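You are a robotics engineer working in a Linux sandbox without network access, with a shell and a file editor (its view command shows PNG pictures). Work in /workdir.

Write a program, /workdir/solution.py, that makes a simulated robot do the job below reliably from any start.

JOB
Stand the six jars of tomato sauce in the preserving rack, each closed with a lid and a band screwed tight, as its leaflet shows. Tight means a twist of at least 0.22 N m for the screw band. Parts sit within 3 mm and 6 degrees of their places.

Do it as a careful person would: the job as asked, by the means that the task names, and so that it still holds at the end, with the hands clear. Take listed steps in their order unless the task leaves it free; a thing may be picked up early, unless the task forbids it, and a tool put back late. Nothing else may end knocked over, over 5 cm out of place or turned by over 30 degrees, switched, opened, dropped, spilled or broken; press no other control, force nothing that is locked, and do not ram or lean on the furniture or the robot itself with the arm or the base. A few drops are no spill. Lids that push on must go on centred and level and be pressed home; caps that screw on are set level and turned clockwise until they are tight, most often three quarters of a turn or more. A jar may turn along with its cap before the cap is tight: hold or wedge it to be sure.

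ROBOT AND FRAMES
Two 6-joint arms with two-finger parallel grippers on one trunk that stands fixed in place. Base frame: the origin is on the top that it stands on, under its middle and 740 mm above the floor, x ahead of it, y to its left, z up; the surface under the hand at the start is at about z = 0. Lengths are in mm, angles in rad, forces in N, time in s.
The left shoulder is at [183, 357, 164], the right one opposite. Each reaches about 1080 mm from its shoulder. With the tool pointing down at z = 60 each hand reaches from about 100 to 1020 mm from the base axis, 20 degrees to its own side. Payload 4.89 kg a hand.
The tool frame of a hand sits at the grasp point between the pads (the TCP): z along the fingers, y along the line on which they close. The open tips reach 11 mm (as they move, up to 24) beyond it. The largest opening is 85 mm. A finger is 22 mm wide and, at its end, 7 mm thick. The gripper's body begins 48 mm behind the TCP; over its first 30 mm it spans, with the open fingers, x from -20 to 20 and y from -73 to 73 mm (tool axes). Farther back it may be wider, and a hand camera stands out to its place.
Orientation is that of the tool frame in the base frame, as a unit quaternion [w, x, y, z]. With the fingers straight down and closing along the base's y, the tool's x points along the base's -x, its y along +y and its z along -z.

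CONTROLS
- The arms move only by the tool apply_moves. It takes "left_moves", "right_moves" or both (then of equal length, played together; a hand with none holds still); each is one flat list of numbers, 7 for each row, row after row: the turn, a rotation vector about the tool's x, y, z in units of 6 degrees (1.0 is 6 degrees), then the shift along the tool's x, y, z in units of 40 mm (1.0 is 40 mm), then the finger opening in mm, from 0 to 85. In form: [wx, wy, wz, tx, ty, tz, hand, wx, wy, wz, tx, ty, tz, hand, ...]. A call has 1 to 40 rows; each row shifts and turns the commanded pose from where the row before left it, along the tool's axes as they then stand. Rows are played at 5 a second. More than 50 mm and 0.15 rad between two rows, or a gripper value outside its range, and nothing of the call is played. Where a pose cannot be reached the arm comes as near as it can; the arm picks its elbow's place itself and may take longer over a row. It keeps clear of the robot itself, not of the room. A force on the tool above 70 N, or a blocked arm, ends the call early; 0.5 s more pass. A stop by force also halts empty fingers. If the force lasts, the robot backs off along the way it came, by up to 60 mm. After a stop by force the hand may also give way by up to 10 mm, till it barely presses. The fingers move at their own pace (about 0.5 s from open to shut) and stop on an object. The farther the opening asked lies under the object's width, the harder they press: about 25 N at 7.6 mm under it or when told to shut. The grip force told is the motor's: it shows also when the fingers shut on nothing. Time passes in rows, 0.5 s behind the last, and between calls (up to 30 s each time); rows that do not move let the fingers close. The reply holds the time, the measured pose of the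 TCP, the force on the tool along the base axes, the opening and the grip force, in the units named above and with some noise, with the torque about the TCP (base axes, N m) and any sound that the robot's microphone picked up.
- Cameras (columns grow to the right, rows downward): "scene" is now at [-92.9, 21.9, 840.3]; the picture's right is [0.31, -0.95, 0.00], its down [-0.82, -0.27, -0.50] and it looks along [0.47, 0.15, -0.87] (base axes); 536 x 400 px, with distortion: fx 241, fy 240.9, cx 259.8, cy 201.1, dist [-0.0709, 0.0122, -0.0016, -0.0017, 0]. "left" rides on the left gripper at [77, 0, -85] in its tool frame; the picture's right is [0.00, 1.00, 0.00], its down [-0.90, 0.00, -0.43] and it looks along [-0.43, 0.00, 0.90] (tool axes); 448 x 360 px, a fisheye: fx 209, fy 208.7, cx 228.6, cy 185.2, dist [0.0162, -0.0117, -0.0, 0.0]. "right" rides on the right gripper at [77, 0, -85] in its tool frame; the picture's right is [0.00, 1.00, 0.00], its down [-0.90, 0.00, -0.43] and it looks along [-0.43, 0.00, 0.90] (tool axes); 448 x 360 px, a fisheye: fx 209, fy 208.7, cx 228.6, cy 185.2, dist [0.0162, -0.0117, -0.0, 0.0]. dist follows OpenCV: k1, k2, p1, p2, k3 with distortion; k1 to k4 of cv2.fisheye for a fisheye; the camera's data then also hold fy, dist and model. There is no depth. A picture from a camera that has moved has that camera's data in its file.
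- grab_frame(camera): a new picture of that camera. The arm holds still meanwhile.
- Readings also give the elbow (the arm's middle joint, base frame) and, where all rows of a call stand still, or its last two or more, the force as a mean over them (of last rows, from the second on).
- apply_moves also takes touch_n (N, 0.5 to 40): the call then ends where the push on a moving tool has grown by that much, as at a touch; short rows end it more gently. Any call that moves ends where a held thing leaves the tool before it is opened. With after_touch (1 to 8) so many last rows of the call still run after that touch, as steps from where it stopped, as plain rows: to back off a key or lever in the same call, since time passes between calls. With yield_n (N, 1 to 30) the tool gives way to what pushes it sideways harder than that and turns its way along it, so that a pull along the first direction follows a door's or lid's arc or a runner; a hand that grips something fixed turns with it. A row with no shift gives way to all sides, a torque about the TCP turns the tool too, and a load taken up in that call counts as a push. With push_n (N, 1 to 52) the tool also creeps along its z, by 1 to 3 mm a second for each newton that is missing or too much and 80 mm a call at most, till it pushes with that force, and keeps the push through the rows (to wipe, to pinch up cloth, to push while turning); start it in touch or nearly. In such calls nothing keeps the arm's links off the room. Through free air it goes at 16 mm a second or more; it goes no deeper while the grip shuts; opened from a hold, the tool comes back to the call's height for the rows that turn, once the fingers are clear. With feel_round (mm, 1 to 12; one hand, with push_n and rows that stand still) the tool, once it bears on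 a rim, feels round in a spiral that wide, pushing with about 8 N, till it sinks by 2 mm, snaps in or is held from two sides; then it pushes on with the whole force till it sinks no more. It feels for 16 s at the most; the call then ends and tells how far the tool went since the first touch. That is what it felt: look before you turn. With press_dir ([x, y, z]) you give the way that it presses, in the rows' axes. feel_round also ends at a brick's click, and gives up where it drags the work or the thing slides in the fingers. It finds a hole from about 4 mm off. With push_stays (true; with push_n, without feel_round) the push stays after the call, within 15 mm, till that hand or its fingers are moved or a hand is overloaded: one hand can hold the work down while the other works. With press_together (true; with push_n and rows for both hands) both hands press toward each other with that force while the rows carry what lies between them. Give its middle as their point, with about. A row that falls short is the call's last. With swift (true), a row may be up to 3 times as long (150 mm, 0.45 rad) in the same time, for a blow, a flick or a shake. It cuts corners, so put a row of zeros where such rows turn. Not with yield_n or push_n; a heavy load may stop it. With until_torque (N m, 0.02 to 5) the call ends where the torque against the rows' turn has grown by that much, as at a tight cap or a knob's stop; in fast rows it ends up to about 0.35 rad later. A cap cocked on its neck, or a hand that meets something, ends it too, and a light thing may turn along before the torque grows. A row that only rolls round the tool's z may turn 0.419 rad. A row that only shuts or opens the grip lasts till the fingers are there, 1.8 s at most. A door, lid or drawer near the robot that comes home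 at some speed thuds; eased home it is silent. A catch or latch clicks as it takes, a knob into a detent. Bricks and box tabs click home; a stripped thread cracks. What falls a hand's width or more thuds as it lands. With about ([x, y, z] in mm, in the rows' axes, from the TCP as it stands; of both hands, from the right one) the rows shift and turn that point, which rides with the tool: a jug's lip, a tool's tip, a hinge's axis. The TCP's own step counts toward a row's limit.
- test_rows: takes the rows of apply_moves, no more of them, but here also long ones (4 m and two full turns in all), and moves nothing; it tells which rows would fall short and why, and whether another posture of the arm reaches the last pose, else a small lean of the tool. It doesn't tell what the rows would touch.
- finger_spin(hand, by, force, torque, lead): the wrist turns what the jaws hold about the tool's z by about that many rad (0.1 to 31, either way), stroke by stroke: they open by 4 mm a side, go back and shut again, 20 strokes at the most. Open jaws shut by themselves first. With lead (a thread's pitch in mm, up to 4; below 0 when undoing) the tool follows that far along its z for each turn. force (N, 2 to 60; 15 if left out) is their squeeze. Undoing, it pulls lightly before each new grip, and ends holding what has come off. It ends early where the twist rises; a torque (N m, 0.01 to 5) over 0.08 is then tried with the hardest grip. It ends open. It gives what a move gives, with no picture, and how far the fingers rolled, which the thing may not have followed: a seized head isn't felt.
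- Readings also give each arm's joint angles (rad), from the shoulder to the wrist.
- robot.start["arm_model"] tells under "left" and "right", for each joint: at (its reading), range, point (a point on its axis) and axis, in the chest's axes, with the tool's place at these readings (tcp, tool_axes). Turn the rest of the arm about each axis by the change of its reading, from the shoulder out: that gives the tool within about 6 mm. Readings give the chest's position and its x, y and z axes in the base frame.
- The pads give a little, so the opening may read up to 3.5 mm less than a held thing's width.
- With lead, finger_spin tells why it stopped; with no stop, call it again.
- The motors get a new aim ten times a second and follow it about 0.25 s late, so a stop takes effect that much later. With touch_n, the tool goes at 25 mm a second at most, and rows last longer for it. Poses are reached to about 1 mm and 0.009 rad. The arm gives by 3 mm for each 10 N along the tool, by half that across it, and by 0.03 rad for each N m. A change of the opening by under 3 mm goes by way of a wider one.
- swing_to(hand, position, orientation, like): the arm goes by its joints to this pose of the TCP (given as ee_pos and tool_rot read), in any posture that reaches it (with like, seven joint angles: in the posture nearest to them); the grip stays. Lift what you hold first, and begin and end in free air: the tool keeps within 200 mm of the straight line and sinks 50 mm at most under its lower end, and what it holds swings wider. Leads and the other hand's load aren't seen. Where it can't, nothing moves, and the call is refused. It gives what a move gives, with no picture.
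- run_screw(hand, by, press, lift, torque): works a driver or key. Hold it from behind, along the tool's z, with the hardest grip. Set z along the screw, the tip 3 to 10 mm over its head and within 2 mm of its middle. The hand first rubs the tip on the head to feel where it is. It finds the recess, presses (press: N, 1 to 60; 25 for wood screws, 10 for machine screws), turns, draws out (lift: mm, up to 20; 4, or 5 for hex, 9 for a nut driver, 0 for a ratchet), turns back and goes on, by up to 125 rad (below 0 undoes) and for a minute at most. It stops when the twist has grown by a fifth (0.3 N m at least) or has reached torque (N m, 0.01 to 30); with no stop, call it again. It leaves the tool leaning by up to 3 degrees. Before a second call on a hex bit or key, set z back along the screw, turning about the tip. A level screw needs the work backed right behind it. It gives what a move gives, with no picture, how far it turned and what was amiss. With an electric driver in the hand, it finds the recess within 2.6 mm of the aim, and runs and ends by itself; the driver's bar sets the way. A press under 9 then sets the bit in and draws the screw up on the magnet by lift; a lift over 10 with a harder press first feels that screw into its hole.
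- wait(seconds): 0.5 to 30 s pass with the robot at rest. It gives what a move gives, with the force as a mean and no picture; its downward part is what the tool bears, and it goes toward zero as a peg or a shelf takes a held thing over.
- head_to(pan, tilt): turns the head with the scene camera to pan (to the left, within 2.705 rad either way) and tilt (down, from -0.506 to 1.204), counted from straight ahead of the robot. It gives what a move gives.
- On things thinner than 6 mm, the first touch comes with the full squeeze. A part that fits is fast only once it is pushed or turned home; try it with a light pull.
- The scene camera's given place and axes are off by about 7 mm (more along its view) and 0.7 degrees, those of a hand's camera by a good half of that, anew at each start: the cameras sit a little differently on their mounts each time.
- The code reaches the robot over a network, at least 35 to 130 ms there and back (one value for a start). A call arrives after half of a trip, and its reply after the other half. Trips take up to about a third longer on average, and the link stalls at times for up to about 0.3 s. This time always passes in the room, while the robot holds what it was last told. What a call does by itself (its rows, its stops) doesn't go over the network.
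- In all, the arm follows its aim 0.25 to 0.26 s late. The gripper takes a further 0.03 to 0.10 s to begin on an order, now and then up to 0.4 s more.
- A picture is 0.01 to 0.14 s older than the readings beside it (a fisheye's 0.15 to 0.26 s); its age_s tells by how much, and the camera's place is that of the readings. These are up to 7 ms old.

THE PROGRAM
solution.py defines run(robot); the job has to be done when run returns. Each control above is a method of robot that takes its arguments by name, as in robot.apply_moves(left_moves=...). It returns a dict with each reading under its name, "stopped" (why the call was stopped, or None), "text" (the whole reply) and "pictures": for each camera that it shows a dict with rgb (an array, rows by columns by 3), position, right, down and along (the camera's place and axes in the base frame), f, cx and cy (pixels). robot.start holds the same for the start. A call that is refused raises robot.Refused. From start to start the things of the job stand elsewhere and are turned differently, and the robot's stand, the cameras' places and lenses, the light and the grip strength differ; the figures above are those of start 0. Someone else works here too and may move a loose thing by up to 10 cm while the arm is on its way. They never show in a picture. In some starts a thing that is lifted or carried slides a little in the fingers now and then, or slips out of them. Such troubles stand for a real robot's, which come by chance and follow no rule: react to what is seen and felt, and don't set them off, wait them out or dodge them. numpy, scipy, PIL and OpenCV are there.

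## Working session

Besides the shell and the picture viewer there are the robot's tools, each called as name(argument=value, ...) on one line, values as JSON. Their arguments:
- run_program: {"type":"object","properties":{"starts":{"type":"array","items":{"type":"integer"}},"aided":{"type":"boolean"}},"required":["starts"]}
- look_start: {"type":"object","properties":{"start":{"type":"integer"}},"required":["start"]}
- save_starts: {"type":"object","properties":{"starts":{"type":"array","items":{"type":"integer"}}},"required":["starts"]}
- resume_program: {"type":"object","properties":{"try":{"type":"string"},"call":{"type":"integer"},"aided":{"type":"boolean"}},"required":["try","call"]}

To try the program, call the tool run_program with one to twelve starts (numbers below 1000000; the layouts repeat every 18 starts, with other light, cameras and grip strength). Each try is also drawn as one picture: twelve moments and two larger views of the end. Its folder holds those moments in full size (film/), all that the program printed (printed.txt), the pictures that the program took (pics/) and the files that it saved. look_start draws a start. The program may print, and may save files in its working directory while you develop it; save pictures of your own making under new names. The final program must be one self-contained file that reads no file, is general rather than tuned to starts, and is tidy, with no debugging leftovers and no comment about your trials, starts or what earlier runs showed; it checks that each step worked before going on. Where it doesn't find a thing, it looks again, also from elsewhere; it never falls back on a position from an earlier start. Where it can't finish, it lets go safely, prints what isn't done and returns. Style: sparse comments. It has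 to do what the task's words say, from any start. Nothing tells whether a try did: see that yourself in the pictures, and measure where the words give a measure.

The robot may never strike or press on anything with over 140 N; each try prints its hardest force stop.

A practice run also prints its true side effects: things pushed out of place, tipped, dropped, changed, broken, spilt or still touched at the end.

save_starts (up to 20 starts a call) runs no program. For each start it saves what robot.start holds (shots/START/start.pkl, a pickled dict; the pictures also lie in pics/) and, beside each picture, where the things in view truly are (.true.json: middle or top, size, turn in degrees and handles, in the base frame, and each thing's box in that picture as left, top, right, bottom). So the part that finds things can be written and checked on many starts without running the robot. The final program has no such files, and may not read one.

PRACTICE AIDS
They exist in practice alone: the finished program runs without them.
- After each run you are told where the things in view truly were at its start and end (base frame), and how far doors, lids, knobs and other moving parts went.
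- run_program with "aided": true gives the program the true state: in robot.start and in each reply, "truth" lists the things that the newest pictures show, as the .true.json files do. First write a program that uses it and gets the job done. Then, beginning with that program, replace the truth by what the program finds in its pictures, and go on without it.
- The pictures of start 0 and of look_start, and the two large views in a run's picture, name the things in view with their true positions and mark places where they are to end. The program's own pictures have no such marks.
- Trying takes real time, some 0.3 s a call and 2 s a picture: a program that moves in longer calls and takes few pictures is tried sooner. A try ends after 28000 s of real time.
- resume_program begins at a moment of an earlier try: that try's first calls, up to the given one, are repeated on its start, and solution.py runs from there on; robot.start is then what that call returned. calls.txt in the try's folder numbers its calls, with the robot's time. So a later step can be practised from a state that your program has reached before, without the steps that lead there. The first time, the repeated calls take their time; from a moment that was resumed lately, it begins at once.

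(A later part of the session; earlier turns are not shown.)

```bash
cd /workdir && ls && wc -l src/* && cat build.sh && cat src/a_head.py src/b_view.py src/b2_see.py
```

```text
__pycache__
build.sh
lg.sh
log.txt
pics
runs
shots
solution.py
src
start0
tmp
   28 src/a_head.py
  197 src/b2_see.py
   51 src/b_view.py
   35 src/c2_bench.py
   93 src/c3_rack.py
  172 src/c_arm.py
  111 src/d_drive.py
  231 src/e_plan.py
  365 src/f_job.py
   66 src/x_dev.py
   64 src/x_survey.py
 1413 total
#!/bin/bash
cd /workdir/src
F="a_head.py b_view.py b2_see.py c_arm.py c2_bench.py c3_rack.py d_drive.py e_plan.py f_job.py"
if [ "$1" = final ]; then cat $F | grep -v '#dev$' > ../solution.py; else cat $F x_dev.py $@ > ../solution.py; fi
python3 -m py_compile ../solution.py
"""Stands six jars in the preserving rack, lays a lid on each and screws a band down tight on it."""
from dataclasses import dataclass
from itertools import product

import cv2
import numpy as np
from scipy import ndimage, optimize, sparse
from scipy.spatial.transform import Rotation


UP = np.array([0., 0., 1.])


class Trouble(Exception):
    """A step did not work out."""


def wrap(angle, period=2 * np.pi):
    return (angle + period / 2) % period - period / 2


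def unit(angle):
    return np.stack([np.cos(angle), np.sin(angle)], -1)


def apart(a, b):
    return np.linalg.norm(np.asarray(a)[..., :2] - np.asarray(b)[..., :2], axis=-1)


# ---------------------------------------------------------------- pictures

class View:
    """A picture with its camera; mount is the camera's turn and shift from where it is said to be."""

    def __init__(self, shot, mount):
        self.rgb, self.mount = shot['rgb'], mount
        self.position = np.array(shot['position'], float)
        self.axes = np.array([shot['right'], shot['down'], shot['along']], float).T
        self.focal = np.array([shot['f'], shot.get('fy', shot['f'])])
        self.centre = np.array([shot['cx'], shot['cy']])
        self.dist, self.fisheye = np.array(shot['dist'], float), shot['model'] == 'fisheye'

    def place(self):
        return self.position + self.axes @ self.mount[3:], self.axes @ cv2.Rodrigues(self.mount[:3])[0]

    def project(self, points):
        position, axes = self.place()
        x, y, z = np.moveaxis((points - position) @ axes, -1, 0)
        k, off = self.dist, np.hypot(x, y) + 1e-9
        angle = np.arctan2(off, z)
        if self.fisheye:
            t = angle ** 2
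            scale = angle * (1 + t * (k[0] + t * (k[1] + t * (k[2] + t * k[3])))) / off
            u, v = x * scale, y * scale
        else:
            x, y = x / z, y / z
            t = x * x + y * y
            scale = 1 + t * (k[0] + t * (k[1] + t * k[4]))
            u = x * scale + 2 * k[2] * x * y + k[3] * (t + 2 * x * x)
            v = y * scale + 2 * k[3] * x * y + k[2] * (t + 2 * y * y)
        return np.where((angle < 1.3)[..., None], np.stack([u, v], -1) * self.focal + self.centre, -99.)

    def shows(self, pixels):
        inside = ((pixels > 3) & (pixels < np.array(self.rgb.shape[1::-1]) - 4)).all(-1)
        return inside & (apart(pixels, self.centre) < 1.06 * self.focal[0])

    def on_level(self, pixels, z):
        flat = ((np.asarray(pixels, float) - self.centre) / self.focal).reshape(-1, 1, 2)
        flat = (cv2.fisheye if self.fisheye else cv2).undistortPoints(flat, np.eye(3), self.dist).reshape(-1, 2)
        position, axes = self.place()
        rays = np.column_stack([flat, np.ones(len(flat))]) @ axes.T
        return position + rays * ((z - position[2]) / np.minimum(rays[:, 2:], -1e-3))


def sample(image, pixels):
    """The image's values at these pixels, zero outside it."""
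    flat = pixels.reshape(-1, pixels.shape[-2], 2).astype(np.float32)
    return cv2.remap(image, flat, None, cv2.INTER_LINEAR).reshape(pixels.shape[:-1] + image.shape[2:])


def chroma(rgb):
    logs = np.log(rgb + 2)
    return logs[..., 1] - logs[..., 0], logs[..., 2] - logs[..., 1]


def level_grid(xs, ys, z=0.):
    return np.stack(np.broadcast_arrays(xs[:, None], ys[None], z), -1)


def wood_tint(views):
    """The commonest warm colour on the bench, against which all colours of that camera are judged."""
    bench = level_grid(np.arange(0., 520, 8), np.arange(-500., 900, 8))
    seen = np.vstack([sample(cv2.blur(view.rgb.astype(np.float32), (3, 3)), view.project(bench)).reshape(-1, 3)
                      for view in views])
    tints = np.column_stack(chroma(seen[seen[:, 0] > 45]))
    counts, reds, blues = np.histogram2d(*tints.T, 30, [(-.7, -.1), (-.8, -.22)])
    row, column = np.unravel_index(ndimage.gaussian_filter(counts, 1.5).argmax(), counts.shape)
    tint = np.array([reds[row], blues[column]])
    for _ in range(4):
        tint = tints[np.linalg.norm(tints - tint, axis=1) < .12].mean(0)
    return tint


def classify(view, tint):
    """Gives the view a map, from 0 to 1, for each material."""
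    rgb = cv2.GaussianBlur(view.rgb.astype(np.float32), (0, 0), .6)
    a, b = chroma(rgb)
    a, b = a - np.float32(tint[0]), b - np.float32(tint[1])
    grey = (.6 * a + .8 * b) / .4
    wood = (np.abs(grey + .06) < .46) & (np.abs(b - 1.6 * a) < .15) & (rgb[..., 0] > 25)
    view.light = np.log(rgb[..., 1] + 6)
    lit = np.clip((rgb[..., 0] - 12) / 12, 0, 1)
    groove = cv2.morphologyEx(view.light, cv2.MORPH_BLACKHAT, cv2.getStructuringElement(cv2.MORPH_ELLIPSE, (13, 13)))
    view.maps = {'wood': wood.astype(np.float32), 'grey': np.clip(grey, 0, 1), 'red': np.clip(-a / .7, 0, 1) * lit,
                 'brass': np.clip(np.minimum(1.6 * a - b, -1.3 * b) / .4, 0, 1) * lit,
                 'groove': np.tanh(groove / .4), 'light': view.light, 'sauce': np.clip(-a, -.3, .35),
                 'any': np.dstack([view.light, 1.5 * a, 1.5 * b])}


def shown(view, colour, points):
    return sample(view.maps[colour], view.project(points))


def circle(radius, z, count=72):
    return np.column_stack([radius * unit(np.arange(count) * 2 * np.pi / count), np.full(count, float(z))])


@dataclass(frozen=True)
class Kind:
    name: str
    colour: str
    shape: tuple
    radius: float
    height: float

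    def points(self):
        return np.vstack([circle(radius, z) for radius, z in self.shape])

    def middle(self):
        return np.mean([z for _, z in self.shape]) * UP


JAR = Kind('jar', 'red', ((24, 3), (24, 50), (18.5, 59)), 26, 70)
LID = Kind('lid', 'grey', ((21.5, 9), (21.5, 15)), 21.5, 15)
BAND = Kind('band', 'brass', ((26, 0), (26, 21)), 26, 21)
RACK = Kind('rack', 'grey', ((101, 0), (101, 4)), 101, 20)


def outline(view, points, count=64):
    """Points evenly spread round the outline of a convex body, and the outline's normals in the picture."""
    pixels = view.project(points)
    hull = cv2.convexHull(pixels.astype(np.float32), returnPoints=False).ravel()
    hull = np.r_[hull, hull[0]]
    along = np.r_[0, np.cumsum(np.linalg.norm(np.diff(pixels[hull], axis=0), axis=1))]
    marks = np.linspace(0, along[-1], count, endpoint=False)
    rim = np.column_stack([np.interp(marks, along, column) for column in points[hull].T])
    pixels = view.project(rim)
    tangent = np.roll(pixels, -1, 0) - np.roll(pixels, 1, 0)
    return rim, tangent[:, ::-1] * [1, -1] / (np.linalg.norm(tangent, axis=1, keepdims=True) + 1e-9)


def find_edges(image, pixels, normals, reach):
    """How far along each normal the image falls most steeply, and by how much."""
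    steps = np.arange(-reach - 1.5, reach + 1.51, .5)
    profile = sample(image, pixels[:, None] + steps[:, None] * normals[:, None])
    fall = profile[:, :-4] - profile[:, 4:]
    best = (fall * (1 - .35 * (steps[2:-2] / reach) ** 2))[:, 1:-1].argmax(1) + 1
    before, peak, after = (fall[np.arange(len(fall)), best + k] for k in (-1, 0, 1))
    return steps[best + 2] + np.clip(.25 * (after - before) / (2 * peak - before - after + 1e-4), -.5, .5), peak


@dataclass
class Sighting:
    kind: Kind
    view: View
    at: np.ndarray
    support: float
    pixel: np.ndarray

    def again(self):
        """The place by the camera's latest calibration."""
        return self.view.on_level(self.pixel, self.kind.middle()[2])[0] - self.kind.middle()


def fit(view, kind, at, doubt=8., free=np.eye(3)[:2]):
    """Shifts the outline of a thing, along the free directions, till it lies on the edges of its colour."""
    at, points = np.array(at, float), kind.points()
    scale = view.focal[0] / np.linalg.norm(at + points[-1] - view.position)
    swell = 0.
    for reach in np.maximum(np.array([1, .6, .3, 0, 0]) * doubt * scale, 2).round():
        rim, normals = outline(view, at + points)
        pixels = view.project(rim)
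        offset, strength = find_edges(view.maps[kind.colour], pixels, normals, reach)
        usable = (strength > .22) & view.shows(pixels)
        if usable.sum() < 12:
            return None
        slopes = np.column_stack([((view.project(rim + way) - pixels) * normals).sum(1) for way in free]
                                 + [np.ones(len(rim))])
        step = np.r_[np.zeros(len(free)), swell]
        damping = np.diag([.01] * len(free) + [3.])
        for tolerance in (reach, reach / 2, .8, .5):
            weight = usable * np.minimum(strength * 2, 1) / (1 + ((offset - slopes @ step) / tolerance) ** 2) ** 2
            normal = slopes.T @ (weight[:, None] * slopes) + damping
            step = np.linalg.solve(normal, slopes.T @ (weight * offset))
        at, swell = at + step[:-1] @ free, step[-1]
    good = usable & (np.abs(offset - slopes @ step) < .8) & (abs(swell) < 1 + .5 * scale)
    return Sighting(kind, view, at, good.mean(), view.project(at + kind.middle()))


def stands_on_bench(seen):
    view, kind = seen.view, seen.kind
    rim, normals = outline(view, seen.at + kind.points())
    pixels = view.project(rim)
    scale = view.focal[0] / np.linalg.norm(seen.at - view.position)
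    if seen.support < .5 or sample(view.maps['wood'], pixels + (2 + 6 * scale) * normals).mean() < .5:
        return False
    if kind is not LID:
        return True
    middle, ring = (sample(view.light, view.project(seen.at + circle(r, LID.height, 12))) for r in (2, 12))
    bench = sample(view.light, pixels + (2 + 6 * scale) * normals)
    return np.percentile(ring, 25) - middle.min() < .1 and np.median(ring) > np.median(bench) + .15


def detect(view, kind):
    """All things of this kind that the view shows standing on the bench."""
    mask = (view.maps[kind.colour] > .55).astype(np.uint8)
    if kind.colour == 'grey':
        mask = cv2.morphologyEx(mask, cv2.MORPH_OPEN, np.ones((5, 5), np.uint8))
    _, _, stats, centres = cv2.connectedComponentsWithStats(mask)
    found = []
    for area, at in zip(stats[1:, cv2.CC_STAT_AREA], view.on_level(centres, kind.middle()[2])[1:]):
        size = np.pi * (kind.radius * view.focal[0] / np.linalg.norm(at - view.position)) ** 2
        if -100 < at[0] < 900 and area > 20 and .25 * size < area < 2.6 * size:
            seen = fit(view, kind, [at[0], at[1], 0], .45 * kind.radius)
            if seen and stands_on_bench(seen) and all(apart(seen.at, other.at) > 30 for other in found):
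                found.append(seen)
    return found


def gather(sightings, least=2):
    """Groups the sightings of one thing; the most often seen things come first."""
    groups = []
    while sightings:
        near = [[other for other in sightings if other.kind is seen.kind and apart(seen.at, other.at) < 18]
                for seen in sightings]
        group = max(near, key=len)
        if len(group) < least:
            break
        groups.append(group)
        sightings = [seen for seen in sightings if apart(seen.at, group[0].at) > 36]
    return groups


def calibrate(groups, mounts):
    """Adjusts the cameras' mounts till their views agree on where the things are, and returns those places."""
    by_view = {}
    for index, group in enumerate(groups):
        for seen in group:
            by_view.setdefault(seen.view, []).append([index, seen.kind.middle()[2], *seen.pixel, seen.support ** 2])
    by_view = {view: np.array(rows) for view, rows in by_view.items()}
    expected = np.tile([.006] * 3 + [3.] * 3, len(mounts))

    def misfit(values):
        for mount, value in zip(mounts, values[:len(expected)].reshape(-1, 6)):
            mount[:] = value
        places = values[len(expected):].reshape(-1, 2)
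        errors = [(view.project(np.column_stack([places[rows[:, 0].astype(int)], rows[:, 1]])) - rows[:, 2:4])
                  * rows[:, 4:] for view, rows in by_view.items()]
        return np.r_[np.vstack(errors).ravel(), .15 * values[:len(expected)] / expected]

    guess = np.r_[np.ravel(mounts), np.ravel([np.median([seen.at[:2] for seen in group], 0) for group in groups])]
    best = optimize.least_squares(misfit, guess, loss='soft_l1', f_scale=.2, max_nfev=30,
                                  x_scale=np.r_[expected, np.ones(2 * len(groups))]).x
    misfit(best)
    return best[len(expected):].reshape(-1, 2)
```

```bash
cd /workdir && cat src/c_arm.py src/c2_bench.py src/c3_rack.py
```

```text
# ---------------------------------------------------------------- arms and room
# A pose is (x, y, z, yaw, pitch). At yaw 0 the hand's camera is on the side toward -x;
# a pitch leans the fingers about their closing line.

SHOULDER_Z, UPPER_ARM, FOREARM, SIDESTEP, WRIST_LINK, HAND_LENGTH = 164., 425., 392., 134., 100., 242.
MOST_SPIN = 2.95
MARGIN = 14.
NO_LOAD = np.zeros((0, 4))


def frames(poses):
    poses = np.asarray(poses, float)
    c, s, cp, sp = np.cos(poses[..., 3]), np.sin(poses[..., 3]), np.cos(poses[..., 4]), np.sin(poses[..., 4])
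    return np.stack([np.stack([-c * cp, -s * cp, sp], -1), np.stack([-s, c, 0 * c], -1),
                     np.stack([-c * sp, -s * sp, -cp], -1)], -1)


def raised(pose, by):
    return pose + np.array([0, 0, by, 0, 0])


def line(a, b, step=45., turn=0.14):
    count = max(np.linalg.norm(b[:3] - a[:3]) / step, np.linalg.norm(b[3:] - a[3:]) / turn, 1)
    return np.linspace(a, b, int(np.ceil(count - 1e-6)) + 1)


def hand_balls(opening):
    half = opening / 2
    balls = [(0, 0, -200, 42), (0, 0, -160, 42), (0, 0, -120, 45), (0, 0, -88, 38), (-42, 0, -85, 18),
             (50, 0, -103, 14), (81, 0, -93, 22)]
    for side in (-1, 1):
        balls += [(5, side * (half + 4), 13, 6), (-5, side * (half + 4), 13, 6), (0, side * (half + 6), -3, 11),
                  (0, side * (half + 17), -28, 17), (0, side * (half / 2 + 30), -62, 22), (0, side * 16, -66, 22)]
    return np.array(balls, float)


class Arm:
    def __init__(self, name, base):
        self.name, self.base, self.side = name, np.array([base[0], base[1], 0.]), np.sign(base[1])
        self.pose = self.aim = None
        self.opening = 85.
        self.drop()

    def take(self, part, position, axes):
        """Notes where in the hand the part is; the fingers have centred it between them."""
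        kind = part.kind
        self.held, self.held_pitch = part, self.pose[4]
        self.foot = (part.at - position) @ axes * [1, 0, 1]
        shell = np.vstack([circle(kind.radius - 8, z, 8) for z in np.arange(8, kind.height, 27)])
        self.load = np.column_stack([self.foot + shell @ axes, np.full(len(shell), 9)])

    def drop(self):
        self.held, self.held_pitch, self.foot, self.load = None, 0., None, NO_LOAD

    def bearing(self, wrist):
        away = wrist[..., :2] - self.base[:2]
        out = np.sqrt(np.maximum((away ** 2).sum(-1) - SIDESTEP ** 2, 1.))
        return np.arctan2(away[..., 1], away[..., 0]) + self.side * np.arctan2(SIDESTEP, out), out

    def unwound(self, poses):
        """The same poses with the yaw on the turn that the wrist can reach."""
        poses = np.array(poses, float)
        bearing, _ = self.bearing(poses[..., :3] - HAND_LENGTH * frames(poses)[..., 2])
        poses[..., 3] = bearing + wrap(poses[..., 3] - bearing)
        return poses

    def parked(self, outward):
        bearing = self.side * outward
        ahead, inward = unit(bearing), unit(bearing - self.side * np.pi / 2)
        return np.array([*(self.base[:2] + 300 * ahead + SIDESTEP * inward), 680, bearing, 0])

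    def body(self, poses, opening=None, load=None):
        """Balls (x, y, z, radius) round the links and round the hand, and which poses the joints allow."""
        axes = frames(poses)
        fingers = axes[..., 2]
        wrist = poses[:, :3] - HAND_LENGTH * fingers
        bearing, out = self.bearing(wrist)
        ahead = np.column_stack([unit(bearing), 0 * bearing])
        inward = self.side * np.cross(ahead, UP)
        link = np.cross(np.cross(ahead, UP), fingers)
        link /= np.linalg.norm(link, axis=1, keepdims=True)
        reach = out - WRIST_LINK * (link * ahead).sum(1)
        rise = wrist[:, 2] - WRIST_LINK * link[:, 2] - SHOULDER_Z
        span = np.hypot(reach, rise)
        lean = np.arctan2(reach, rise) - np.arccos(np.clip(
            (UPPER_ARM ** 2 + span ** 2 - FOREARM ** 2) / (2 * UPPER_ARM * span), -1, 1))
        spin = np.arctan2((axes[..., 1] * link).sum(1), -(axes[..., 0] * link).sum(1))
        allowed = ((span > 160) & (span < 805) & (out > 60) & (np.abs(spin) < MOST_SPIN)
                   & (np.abs(bearing) < 2.3) & (np.abs(poses[:, 3] - bearing) < np.pi + .3))

        shoulder = self.base + SHOULDER_Z * UP + 0 * ahead
        elbow = shoulder + UPPER_ARM * (np.sin(lean)[:, None] * ahead + np.cos(lean)[:, None] * UP)
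        bend = wrist - WRIST_LINK * link - SIDESTEP * inward
        links = [(shoulder + z * UP, 0, r) for z, r in ((-140, 72), (-70, 62), (15, 66))]
        links += [(shoulder, 85, 62), (shoulder, 160, 66)]
        links += [(shoulder + (elbow - shoulder) * t, 138, 52) for t in np.linspace(.15, .85, 6)]
        links += [(elbow, 160, 66), (elbow, 85, 60), (elbow, 10, 62)]
        links += [(elbow + (bend - elbow) * t, 7, 45) for t in np.linspace(.17, .85, 5)]
        links += [(bend, 0, 52), (bend, 65, 42), (bend - 10 * link, SIDESTEP, 52), (wrist, 0, 54)]
        links = np.stack([np.column_stack([at + aside * inward, np.full(len(at), r)]) for at, aside, r in links], 1)

        balls = np.vstack([hand_balls(self.opening if opening is None else opening),
                           self.load if load is None else load])
        centres = poses[:, None, :3] + balls[:, :3] @ axes.transpose(0, 2, 1)
        hand = np.concatenate([centres, np.broadcast_to(balls[:, 3:], centres.shape[:2] + (1,))], -1)
        return links, hand, allowed


def gap(a, b):
    between = np.linalg.norm(a[..., :, None, :3] - b[..., None, :, :3], axis=-1)
    return (between - a[..., :, None, 3] - b[..., None, :, 3]).min((-1, -2))


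class Room:
    CELL = 10.
    X, Y = np.arange(-150., 900., CELL), np.arange(-900., 1300., CELL)
    POLE = np.array([[0, 0, 54, 50], [-25, 0, 36, 900], [12, 0, 36, 145], [46, 0, 37, 145]], float)

    def __init__(self):
        self.left_wall = self.back_wall = 0.
        self.set_heights(np.zeros((len(self.X), len(self.Y))))

    def set_heights(self, heights):
        self.heights = heights
        free = (np.arange(40) * self.CELL)[None, None] >= heights[..., None]
        self.distance = (ndimage.distance_transform_edt(free) - .5) * self.CELL

    def clearance(self, balls, posts):
        """Least room round each set of balls; posts are upright cylinders (x, y, radius, top)."""
        centre, radius = balls[..., :3], balls[..., 3]
        cell = (centre - [self.X[0], self.Y[0], 0]) / self.CELL
        room = ndimage.map_coordinates(self.distance, np.moveaxis(cell, -1, 0), order=1, mode='nearest')
        room = np.minimum(room, np.minimum(self.left_wall - centre[..., 1], self.back_wall - centre[..., 0]))
        posts = np.vstack([self.POLE, *posts])
        beside = np.maximum(apart(centre[..., None, :], posts) - posts[:, 2], 0)
        above = np.maximum(centre[..., 2:] - posts[:, 3], 0)
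        return (np.minimum(room, np.hypot(beside, above).min(-1)) - radius).min(-1)


def find_route(start, goal, stops, clearance, toll):
    """The cheapest chain of straight, clear moves from start to goal by way of any of the stops."""
    nodes = np.vstack([start, goal, stops])
    room = clearance(nodes)
    keep = np.r_[True, True, room[2:] > MARGIN]
    nodes, need = nodes[keep], np.minimum(room[keep] - 1.5, MARGIN)
    if room[1] < 0:
        return None
    steps = nodes[:, None] - nodes[None]
    cost = np.hypot(np.linalg.norm(steps[..., :3], axis=-1), 250 * np.linalg.norm(steps[..., 3:], axis=-1)) + 40
    if toll:
        cost *= 1 + np.mean([toll(nodes[None] + share * steps) for share in np.linspace(.04, .96, 12)], 0)
    clear = set()
    for _ in range(600):
        before = sparse.csgraph.dijkstra(cost, indices=0, return_predecessors=True)[1]
        if before[1] < 0:
            return None
        chain = [1]
        while chain[0]:
            chain.insert(0, before[chain[0]])
        for a, b in zip(chain, chain[1:]):
            if (a, b) not in clear:
                poses = line(nodes[a], nodes[b], 18, .12)
                way = np.linalg.norm(poses[:, None, :3] - nodes[[a, b], :3], axis=-1)
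                if (clearance(poses) < np.minimum((need[[a, b]] + .08 * way).min(1), MARGIN)).any():
                    cost[a, b] = cost[b, a] = 0
                    break
                clear.add((a, b))
        else:
            return nodes[chain]
    return None



def square(mm):
    return np.ones((int(mm / Room.CELL),) * 2, np.uint8)


def bare_bench(view):
    """Which cells of the bench the view shows to be plain wood."""
    plain = cv2.erode(view.maps['wood'] * (view.maps['groove'] < .7), np.ones((3, 3)))
    bare = sample(plain, view.project(level_grid(Room.X, Room.Y))) > .5
    return ndimage.binary_opening(bare, square(30))


def blank_out(view, balls):
    for ball in balls:
        rim = view.project(ball[:3] + circle(1.15 * ball[3], 0, 12) @ view.axes.T)
        if (rim != -99).all():
            cv2.fillConvexPoly(view.maps['wood'], rim.astype(np.int32), 0)


def find_walls(bare):
    """Where the bench ends to the left and at the back."""
    across, along = bare[Room.X > 150].sum(0) >= 6, bare.sum(1) >= 15
    if not (across.any() and along.any()):
        raise Trouble('the bench is not to be seen')
    return Room.Y[across].max() + Room.CELL, Room.X[along].max() + Room.CELL


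def guess_heights(bare, known):
    """Small unknown things are taken to be low, large ones to rise toward the back as a leaning board does."""
    cells = level_grid(Room.X, Room.Y)
    covered = ~bare & (apart(cells[..., None, :], known) > known[:, 2]).all(-1)
    large = ndimage.binary_opening(ndimage.binary_closing(covered & (cells[..., 0] > 200), square(30)), square(110))
    behind = np.cumsum(np.maximum.accumulate(large, 0), 0) * Room.CELL
    return np.maximum(covered * 35., np.minimum(1.7 * behind, 280))


def edge_match(view, colour, places, radius, z, sign, width):
    """How clearly the colour changes across a level circle at each of these places; sign 1 if it falls outward."""
    outward = circle(1, 0, 48)
    rim = places[:, None] + np.reshape(radius, (-1, 1)) * outward + z * UP
    step = outward * width * np.linalg.norm(rim.mean((0, 1)) - view.position) / view.focal[0]
    inner, outer = view.project(rim - step), view.project(rim + step)
    change = sample(view.maps[colour], inner) - sample(view.maps[colour], outer)
    change = np.linalg.norm(change, axis=-1) if change.ndim == 3 else change * sign
    return (np.tanh(change / .25) * view.shows(outer)).mean(-1)


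class Rack:
    """Where the rack stands and how far each of its six rings is filled."""
    PITCH_CIRCLE = 68.5

    def __init__(self):
        self.at, self.turn = None, 0.
        self.filled = [0] * 6
        self.play = np.zeros((6, 3))

    def ring(self, slot, turn=0.):
        return self.at + np.r_[self.PITCH_CIRCLE * unit(self.turn + turn + slot * np.pi / 3), 0]

    def jar(self, slot):
        return self.ring(slot) + self.play[slot]

    def fill(self, slot, at):
        self.filled[slot] += 1
        self.play[slot] = at - self.ring(slot)

    def posts(self, without=None):
        posts = [[*self.at[:2], 101, 20], [*self.at[:2], 12, 103]]
        for slot, count in enumerate(self.filled):
            if count and slot != without:
                at = self.jar(slot)[:2]
                posts += [[*at, 26, 54], [*at, *((22, 74), (22, 83), (26, 85))[count - 1]]]
        return posts

    def match(self, view, slot, places, width=.8, band_top=85.):
        """How well the view agrees with what is uppermost in this ring being at these places."""
        if self.filled[slot] == 0:
            outer_wall = ((view.position - places.mean(0)) @ circle(1, 0, 48).T) > 29
            radius, sign = np.where(outer_wall, 30.2, 27.5), np.where(outer_wall, -1, 1)
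            return (edge_match(view, 'light', places, radius, 4, sign, width)
                    + edge_match(view, 'light', places, radius, 20, -sign, width)) / 2
        if self.filled[slot] == 1:
            return edge_match(view, 'sauce', places, 23.8, 55, 1, width)
        if self.filled[slot] == 2:
            return edge_match(view, 'any', places, 21.5, 82, 0, width)
        return (edge_match(view, 'brass', places, 16.4, band_top - .5, -1, width)
                + edge_match(view, 'any', places, 26, band_top - 1, 0, width)) / 2

    def best_place(self, view, slot, reach=7., **options):
        """The place near this ring that matches best, and by how much it beats the places round about."""
        at, scores = self.jar(slot), []
        for steps in (np.arange(-reach, reach + .1, .7), np.linspace(-.8, .8, 9)):
            places = at + level_grid(steps, steps).reshape(-1, 3)
            scores.append(self.match(view, slot, places, **options))
            at = places[scores[-1].argmax()]
        return at, scores[1].max() - np.median(scores[0])

    def locate(self, view):
        """Finds the rack again in a view from above."""
        steps = np.arange(-132., 133, 6)
        places = self.at + level_grid(steps, steps).reshape(-1, 3)
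        plate, around = (shown(view, 'wood', places[:, None] + np.vstack([circle(r, 4, 30) for r in radii])).mean(1)
                         for radii in ((60, 80, 94), (109, 124)))
        seen = fit(view, RACK, places[(around - plate).argmax()])
        if seen is None or seen.support < .2 or (around - plate).max() < .3:
            return False
        before, self.at = self.at, seen.at
        turns = np.radians(np.arange(-30, 30, .5))
        score = sum(self.match(view, slot, np.array([self.ring(slot, turn) for turn in turns]), 1.2) for slot in range(6))
        score = ndimage.gaussian_filter1d(score, 2, mode='wrap')
        self.turn += turns[score.argmax()]
        self.play[:] = 0
        found = [self.best_place(view, slot, 4.2) for slot in range(6)]
        note('locate', apart(before, self.at), seen.support, score.max() - np.median(score), [f[1] for f in found])  #dev
        shifts = np.array([at - self.ring(slot) for slot, (at, _) in enumerate(found)])
        self.at = self.at + np.median(shifts, 0)
        return np.median([sure for _, sure in found]) > .08

    def measure(self, view, slot, **options):
        """Where exactly the next part is to go in this ring; None if the rack is not where it was."""
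        plate = self.at + np.vstack([circle(r, 4) for r in (50, 70, 90)])
        at, sure = self.best_place(view, slot, **options)
        note('measure', shown(view, 'wood', plate).mean(), sure, at - self.jar(slot))  #dev
        if shown(view, 'wood', plate).mean() > .15 or sure < .15 or apart(at, self.jar(slot)) > 6.5:
            return None
        self.at = self.at + at - self.jar(slot)
        return at
```

```bash
cd /workdir && cat src/d_drive.py src/e_plan.py
```

```text
class Driver:
    """Moves the arms and keeps track of what they were told and where they are."""

    def __init__(self, robot):
        self.robot, self.reading = robot, dict(robot.start)
        self.arms = [Arm(name, robot.start['arm_model'][name]['point'][0]) for name in ('left', 'right')]
        for arm in self.arms:
            self.catch_up(arm)

    def other(self, arm):
        return self.arms[arm is self.arms[0]]

    def read(self, arm, what):
        return np.array(self.reading[f'{arm.name}_{what}'], float)

    def measured(self, arm):
        return self.read(arm, 'ee_pos'), Rotation.from_quat(np.roll(self.read(arm, 'tool_rot'), -1)).as_matrix()

    def catch_up(self, arm):
        arm.aim = position, axes = self.measured(arm)
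        yaw, pitch = np.arctan2(-axes[0, 1], axes[1, 1]), np.arctan2(axes[2, 0], -axes[2, 2])
        arm.pose = arm.unwound([*position, yaw, pitch])

    def rows(self, arm, poses):
        (position, axes), rows = arm.aim, []
        for pose, turned in zip(poses, frames(poses)):
            turn = Rotation.from_matrix(axes.T @ turned).as_rotvec() / np.radians(6)
            rows += [*turn, *(axes.T @ (pose[:3] - position) / 40), arm.opening]
            position, axes = pose[:3], turned
        return [round(float(value), 5) for value in rows]

    def play(self, arm, poses, **options):
        """Runs through the poses, one a row; returns why it stopped early, if it did."""
        for first in range(0, len(poses), 40):
            part = np.array(poses[first:first + 40])
            reply = self.robot.apply_moves(**{f'{arm.name}_moves': self.rows(arm, part)}, **options)
            self.reading.update(reply)
            arm.pose, arm.aim = part[-1], (part[-1, :3], frames(part[-1]))
            stopped = reply['stopped'] or next((key for key in reply if 'out of reach' in key), None)
            if stopped:
                self.catch_up(arm)
                return stopped
        return None

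    def move(self, arm, poses, **options):
        stopped = self.play(arm, poses, **options)
        if stopped:
            raise Trouble(f'the {arm.name} arm was stopped: {stopped}')

    def follow(self, arm, corners, step=45.):
        """Goes in straight lines from corner to corner and comes to rest."""
        poses = [arm.pose]
        for corner in corners:
            poses += list(line(poses[-1], corner, step)[1:])
        self.move(arm, [(poses[0] + poses[1]) / 2, *poses[1:-1], (poses[-2] + 2 * poses[-1]) / 3, poses[-1]])

    def rise(self, arm, z, step=25.):
        """Goes straight up toward z as far as the arm reaches."""
        if z > arm.pose[2] + 1:
            poses = line(arm.pose, raised(arm.pose, z - arm.pose[2]), 5)
            goal = poses[np.cumprod(arm.body(poses[1:])[2]).sum()]
            self.follow(arm, [goal], step)

    def lift_off(self, arm, z):
        """Rises from a press, which the robot may take for losing hold of something and stop for."""
        for _ in range(3):
            if not self.play(arm, line(arm.pose, raised(arm.pose, 21), 7)[1:]):
                break
        self.catch_up(arm)
        self.rise(arm, z)

    def roll(self, arm, by, rate=.4, **options):
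        turns = np.linspace(0, by, int(abs(by) / rate) + 2)
        self.move(arm, arm.pose + turns[:, None] * [0, 0, 0, 1, 0], **options)

    def grip(self, arm, opening):
        if opening != arm.opening:
            arm.opening = opening
            self.move(arm, [arm.pose])

    def settle(self, arm, pose):
        """Takes out what is left between the pose asked for and the one measured."""
        errors = []  #dev
        for _ in range(3):
            position, axes = self.measured(arm)
            errors.append(position - pose[:3])  #dev
            if apart(position, pose) < .45 and abs(position[2] - pose[2]) < .8 and np.abs(axes - frames(pose)).max() < .008:
                break
            self.catch_up(arm)
            self.move(arm, [pose, pose])
        note('settle', *errors, self.measured(arm)[0] - pose[:3])  #dev

    def touch(self, arm, z, force=4.):
        """Goes down, to z at the lowest, till it meets something; returns the height of that, or -inf."""
        met = self.play(arm, line(arm.pose, raised(arm.pose, z - arm.pose[2]), 3)[1:], touch_n=force)
        note('touch', self.reading['stopped'], self.read(arm, 'ee_pos'), self.read(arm, 'ft_force'))  #dev
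        return self.read(arm, 'ee_pos')[2] if met or self.read(arm, 'ft_force')[2] > force / 2 else -np.inf

    def feel_in(self, arm):
        """Feels round with what the hand bears on till that sinks into its opening."""
        down = [float(value) for value in -frames(arm.pose)[2]]
        self.play(arm, [arm.pose] * 3, push_n=8, feel_round=5, press_dir=down)
        note('felt', self.reading['stopped'], [v for k, v in self.reading.items() if 'first touch' in k])  #dev
        self.catch_up(arm)

    def reachable(self, arm, corners):
        poses = np.vstack([line(a, b, 150, 1.)[1:] for a, b in zip([arm.pose, *corners], corners)])
        reply = self.robot.test_rows(**{f'{arm.name}_moves': self.rows(arm, poses[:40])})
        return not any('fall short' in key for key in reply)


# ---------------------------------------------------------------- planning

@dataclass(frozen=True)
class Grip:
    """How a kind of part is held; heights are those of its foot, except z, which is counted from there."""
    depth: float
    z: float
    wide: float
    loose: float
    entry: float
    seat: float
    steepest_on_bench: float
    steepest_in_rack: float


GRIPS = {JAR: Grip(depth=12, z=50, wide=70, loose=59, entry=20, seat=4, steepest_on_bench=1, steepest_in_rack=.7),
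         LID: Grip(depth=19, z=11.5, wide=62, loose=54, entry=74, seat=68, steepest_on_bench=.7, steepest_in_rack=.5),
         BAND: Grip(depth=17, z=17, wide=70, loose=59, entry=83, seat=69, steepest_on_bench=1, steepest_in_rack=0)}
STEPS = (JAR, LID, BAND)
PITCHES = (0, .25, .45, .65, .95, -.25, -.45, -.65, -.9)
PARKS = (0, -.9, .8, 1.5)
FINGER_TIP, FINGER_SIDE = 22., 11.
TRAVEL_Z, ARM_GAP, LEAST_ROOM, YAW_STEP = 135., 28., 3., np.pi / 12


@dataclass(eq=False)
class Part:
    kind: Kind
    at: np.ndarray
    sightings: list = None


@dataclass(eq=False)
class Place:
    at: np.ndarray
    slot: int = None


@dataclass(eq=False)
class Transfer:
    cost: float
    arm: Arm
    park: float
    part: Part
    pick: np.ndarray
    place: Place


def holding(kind, foot, yaw, pitch):
    """The pose in which the fingers hold a part whose foot is here."""
    grip = GRIPS[kind]
    z = max(grip.z, 4 + (FINGER_TIP - grip.depth) * np.cos(pitch) + FINGER_SIDE * abs(np.sin(pitch)))
    return np.r_[foot + z * UP - grip.depth * frames([0, 0, 0, yaw, pitch])[:, 2], yaw, pitch]


class Planner:
    """Knows what stands where and finds grasps and routes that keep clear of it."""

    def __init__(self, driver):
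        self.driver, self.room, self.rack, self.parts = driver, Room(), Rack(), []
        self.random = np.random.default_rng(0)

    def posts(self, without=None):
        posts = [[*part.at[:2], part.kind.radius, part.kind.height] for part in self.parts if part is not without]
        return posts + ([] if self.rack.at is None else self.rack.posts(getattr(without, 'slot', None)))

    def clearance(self, arm, idle=None, without=None, **hand):
        """A function that tells how much room the arm has in each of some poses."""
        other, posts = self.driver.other(arm), self.posts(without)
        others = np.concatenate(other.body((other.pose if idle is None else idle)[None])[:2], 1)

        def room(poses):
            links, balls, allowed = arm.body(poses, **hand)
            links, balls = links[allowed], balls[allowed]
            moving = np.concatenate([links[:, 5:], balls], 1)
            result = np.full(len(poses), -99.)
            result[allowed] = np.min([self.room.clearance(moving, posts), gap(balls, links[:, :19]) - ARM_GAP,
                                      gap(np.concatenate([links, balls], 1), others) - ARM_GAP], 0)
            return result
        return room

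    def open_bench(self):
        """For each cell of the bench, how far off the nearest thing is."""
        cells = level_grid(Room.X, Room.Y, 10.)
        bases = [[*arm.base[:2], 100, 100] for arm in self.driver.arms]
        return self.room.clearance(np.dstack([cells, 0 * cells[..., 0]])[:, :, None], self.posts() + bases)

    def harm(self, arm):
        """A function that tells how bad it would be to lose the held part in each of some poses."""
        free, offset = self.open_bench(), frames(arm.pose) @ arm.foot

        def harm(poses):
            cell = (poses[..., :2] + offset[:2] - [Room.X[0], Room.Y[0]]) / Room.CELL
            beside = ndimage.map_coordinates(free, np.moveaxis(cell, -1, 0), order=1) - arm.held.kind.radius
            return 4 * np.clip(1 - beside / 9, 0, 1) + np.maximum(poses[..., 2] + offset[2] - 25, 0) / 80
        return harm

    def route(self, arm, goal):
        room, start = self.clearance(arm), arm.pose
        if room(goal[None])[0] < 0:
            note('no room', arm.name, goal, room(goal[None]))  #dev
            return None
        harm, lowest = arm.held and self.harm(arm), min(start[2], goal[2])
        lifts = [raised(end, by) for end in (start, goal) for by in (25, 50, 90, 150, lowest - end[2])]
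        for spread in (.7, 1.2, 2):
            share = self.random.random((130, 1))
            stops = start + share * (goal - start) + self.random.normal(0, spread, (130, 5)) * [110, 110, 70, .4, 0]
            stops[:, 2] = np.maximum(stops[:, 2], lowest)
            if arm.held:
                outward = stops[::2, :2] - self.rack.at[:2]
                stops[::2, :2] += outward * np.maximum(150 / apart(outward, [0, 0]) - 1, 0)[:, None]
            corners = find_route(start, goal, np.vstack([lifts, stops]), room, harm)
            if corners is not None and self.driver.reachable(arm, list(corners[1:])):
                return corners[1:]
            note('no route', arm.name, start, goal, room(np.array([start, goal])), corners)  #dev
        return None

    def hover(self, arm, pose):
        """The pose above this one, at travelling height if there is room."""
        poses = np.array([raised(pose, lift) for lift in np.linspace(55, max(TRAVEL_Z - pose[2], 55), 6)])
        return poses[np.cumprod(self.clearance(arm)(poses[1:]) > 8).sum()]

    def viewpoint(self, arm, hover):
        """A pose a little behind this one, from which the camera looks down past the fingers."""
        back = 68 if arm.held else np.clip(60 - 110 * hover[4], 0, 60)
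        poses = np.array([hover + np.r_[back * share * unit(hover[3] + aside), up, 0, 0]
                          for share, aside in ((1, 0), (1, .8), (1, -.8), (.5, 0), (0, 0))
                          for up in (0, 25, 50, 80, 110)])
        merit = np.minimum(self.clearance(arm)(poses), 10) - .04 * np.arange(len(poses))
        return poses[np.argmax(merit - (.4 * self.harm(arm)(poses) if arm.held else 0))]

    def holds(self, arm, kind, target, pitches, idle=None):
        """For each pitch, the best pose for holding a part of this kind at the target, and its cost."""
        grip, slot = GRIPS[kind], getattr(target, 'slot', None)
        turns = np.arange(24) * YAW_STEP
        outward = 0 if slot is None else self.rack.turn + slot * np.pi / 3
        foot = target.at if slot is None else target.at + grip.seat * UP
        poses = arm.unwound([holding(kind, foot, outward + turn, pitch) for pitch, turn in product(pitches, turns)])
        room = self.clearance(arm, idle, target, opening=grip.wide if slot is None else grip.loose, load=NO_LOAD)
        least = room(poses)
        steepest = grip.steepest_on_bench if slot is None else grip.steepest_in_rack
        least[np.abs(poses[:, 4]) > steepest] = 0
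        for lift in (20, 55):
            open_ = least > LEAST_ROOM
            least[open_] = np.minimum(least[open_], room(raised(poses[open_], lift)))
        least = least.reshape(len(pitches), -1)
        cost = np.where(least > LEAST_ROOM, 30 / np.clip(least, LEAST_ROOM, 30), np.inf)
        cost += .15 * np.abs(poses[:, 3] - arm.bearing(poses)[0]).reshape(cost.shape) + 2 * np.abs(pitches)[:, None]
        if slot is not None:
            cost += .6 * (1 - np.cos(turns))
        if slot is not None and kind is BAND:
            steps = np.cumprod([np.roll(least, k, 1) > LEAST_ROOM for k in range(1, 9)], 0).sum(0)
            cost = np.where(steps > 2, cost + .5 * (8 - steps), np.inf)
        return poses.reshape(len(pitches), -1, 5)[np.arange(len(pitches)), cost.argmin(1)], cost.min(1)

    def slots(self, kind):
        return [Place(self.rack.ring(slot), slot) for slot, count in enumerate(self.rack.filled)
                if count == STEPS.index(kind)]

    def spots(self, near):
        """Free places on the bench, the nearest first."""
        cells = level_grid(Room.X, Room.Y)[self.open_bench() > 62]
        cells = cells[(cells[:, 0] >= 120) & (cells[:, 0] < 640)]
        spots = []
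        for cell in cells[np.argsort(apart(cells, near))]:
            if all(apart(cell, spot.at) > 55 for spot in spots):
                spots.append(Place(cell))
        return spots[:24]

    def idle(self, arm, park):
        """The other arm's pose when it is parked like this, if there is room for that."""
        other = self.driver.other(arm)
        pose = other.parked(park)
        balls = np.concatenate(other.body(pose[None])[:2], 1)[:, 5:]
        return pose if self.room.clearance(balls, [])[0] > MARGIN else None

    def transfer(self, parts, places, pitches, parks):
        """The cheapest way to take one of the parts to one of the places in a single grasp."""
        for park in parks:
            found = []
            for arm in self.driver.arms:
                idle = self.idle(arm, park)
                if idle is None:
                    continue
                picks = [(part, *self.holds(arm, part.kind, part, pitches, idle)) for part in parts]
                picks = [pick for pick in picks if np.isfinite(pick[2]).any()]
                puts = [(place, self.holds(arm, parts[0].kind, place, pitches, idle)[1]) for place in places if picks]
                for (part, poses, taking), (place, putting) in product(picks, puts):
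                    cost = taking + putting + apart(part.at, place.at) / 200 + 1.5 * (arm.pose[2] > 500)
                    if np.isfinite(cost.min()):
                        found.append(Transfer(cost.min(), arm, park, part, poses[cost.argmin()], place))
            if found:
                return min(found, key=lambda transfer: transfer.cost)
        return None

    def next_transfer(self, kind):
        """Takes a part straight to the rack where it can, and else to a spot from which it can."""
        parts, slots = [part for part in self.parts if part.kind is kind], self.slots(kind)
        if not parts:
            raise Trouble(f'no loose {kind.name} is to be seen')
        direct = self.transfer(parts, slots, (0,), PARKS[:1]) or self.transfer(parts, slots, PITCHES, PARKS)
        if direct:
            return direct
        spots = self.spots((parts[0].at + self.rack.at) / 2)
        for pitches, parks in (((0,), PARKS[:1]), (PITCHES, PARKS)):
            for spot in spots:
                if self.transfer([Part(kind, spot.at)], slots, pitches, parks):
                    relay = self.transfer(parts, [spot], PITCHES, PARKS)
                    if relay:
                        return relay
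        raise Trouble(f'no {kind.name} can be brought to the rack')

    def turner(self, slot):
        """The arm that can best turn the band in this ring, and where the other one is to wait."""
        for park, arm in product(PARKS, sorted(self.driver.arms, key=lambda arm: arm.pose[2])):
            idle = self.idle(arm, park)
            if idle is not None and np.isfinite(self.holds(arm, BAND, Place(self.rack.ring(slot), slot), (0,), idle)[1]):
                return arm, park
        raise Trouble('there is no room to turn a band')

    def sweep(self, arm, slot, pose):
        """The widest range of yaws, highest first, through which the upright hand can turn at this place."""
        poses = np.tile(pose, (60, 1))
        poses[:, 3] = arm.bearing(pose)[0] + np.linspace(2.9, -2.9, 60)
        runs, count = ndimage.label(self.clearance(arm, without=Place(pose, slot))(poses) > 1)
        if not count:
            raise Trouble('there is no room to turn the band')
        yaws = poses[runs == np.bincount(runs)[1:].argmax() + 1, 3]
        return yaws[0], yaws[-1]
```

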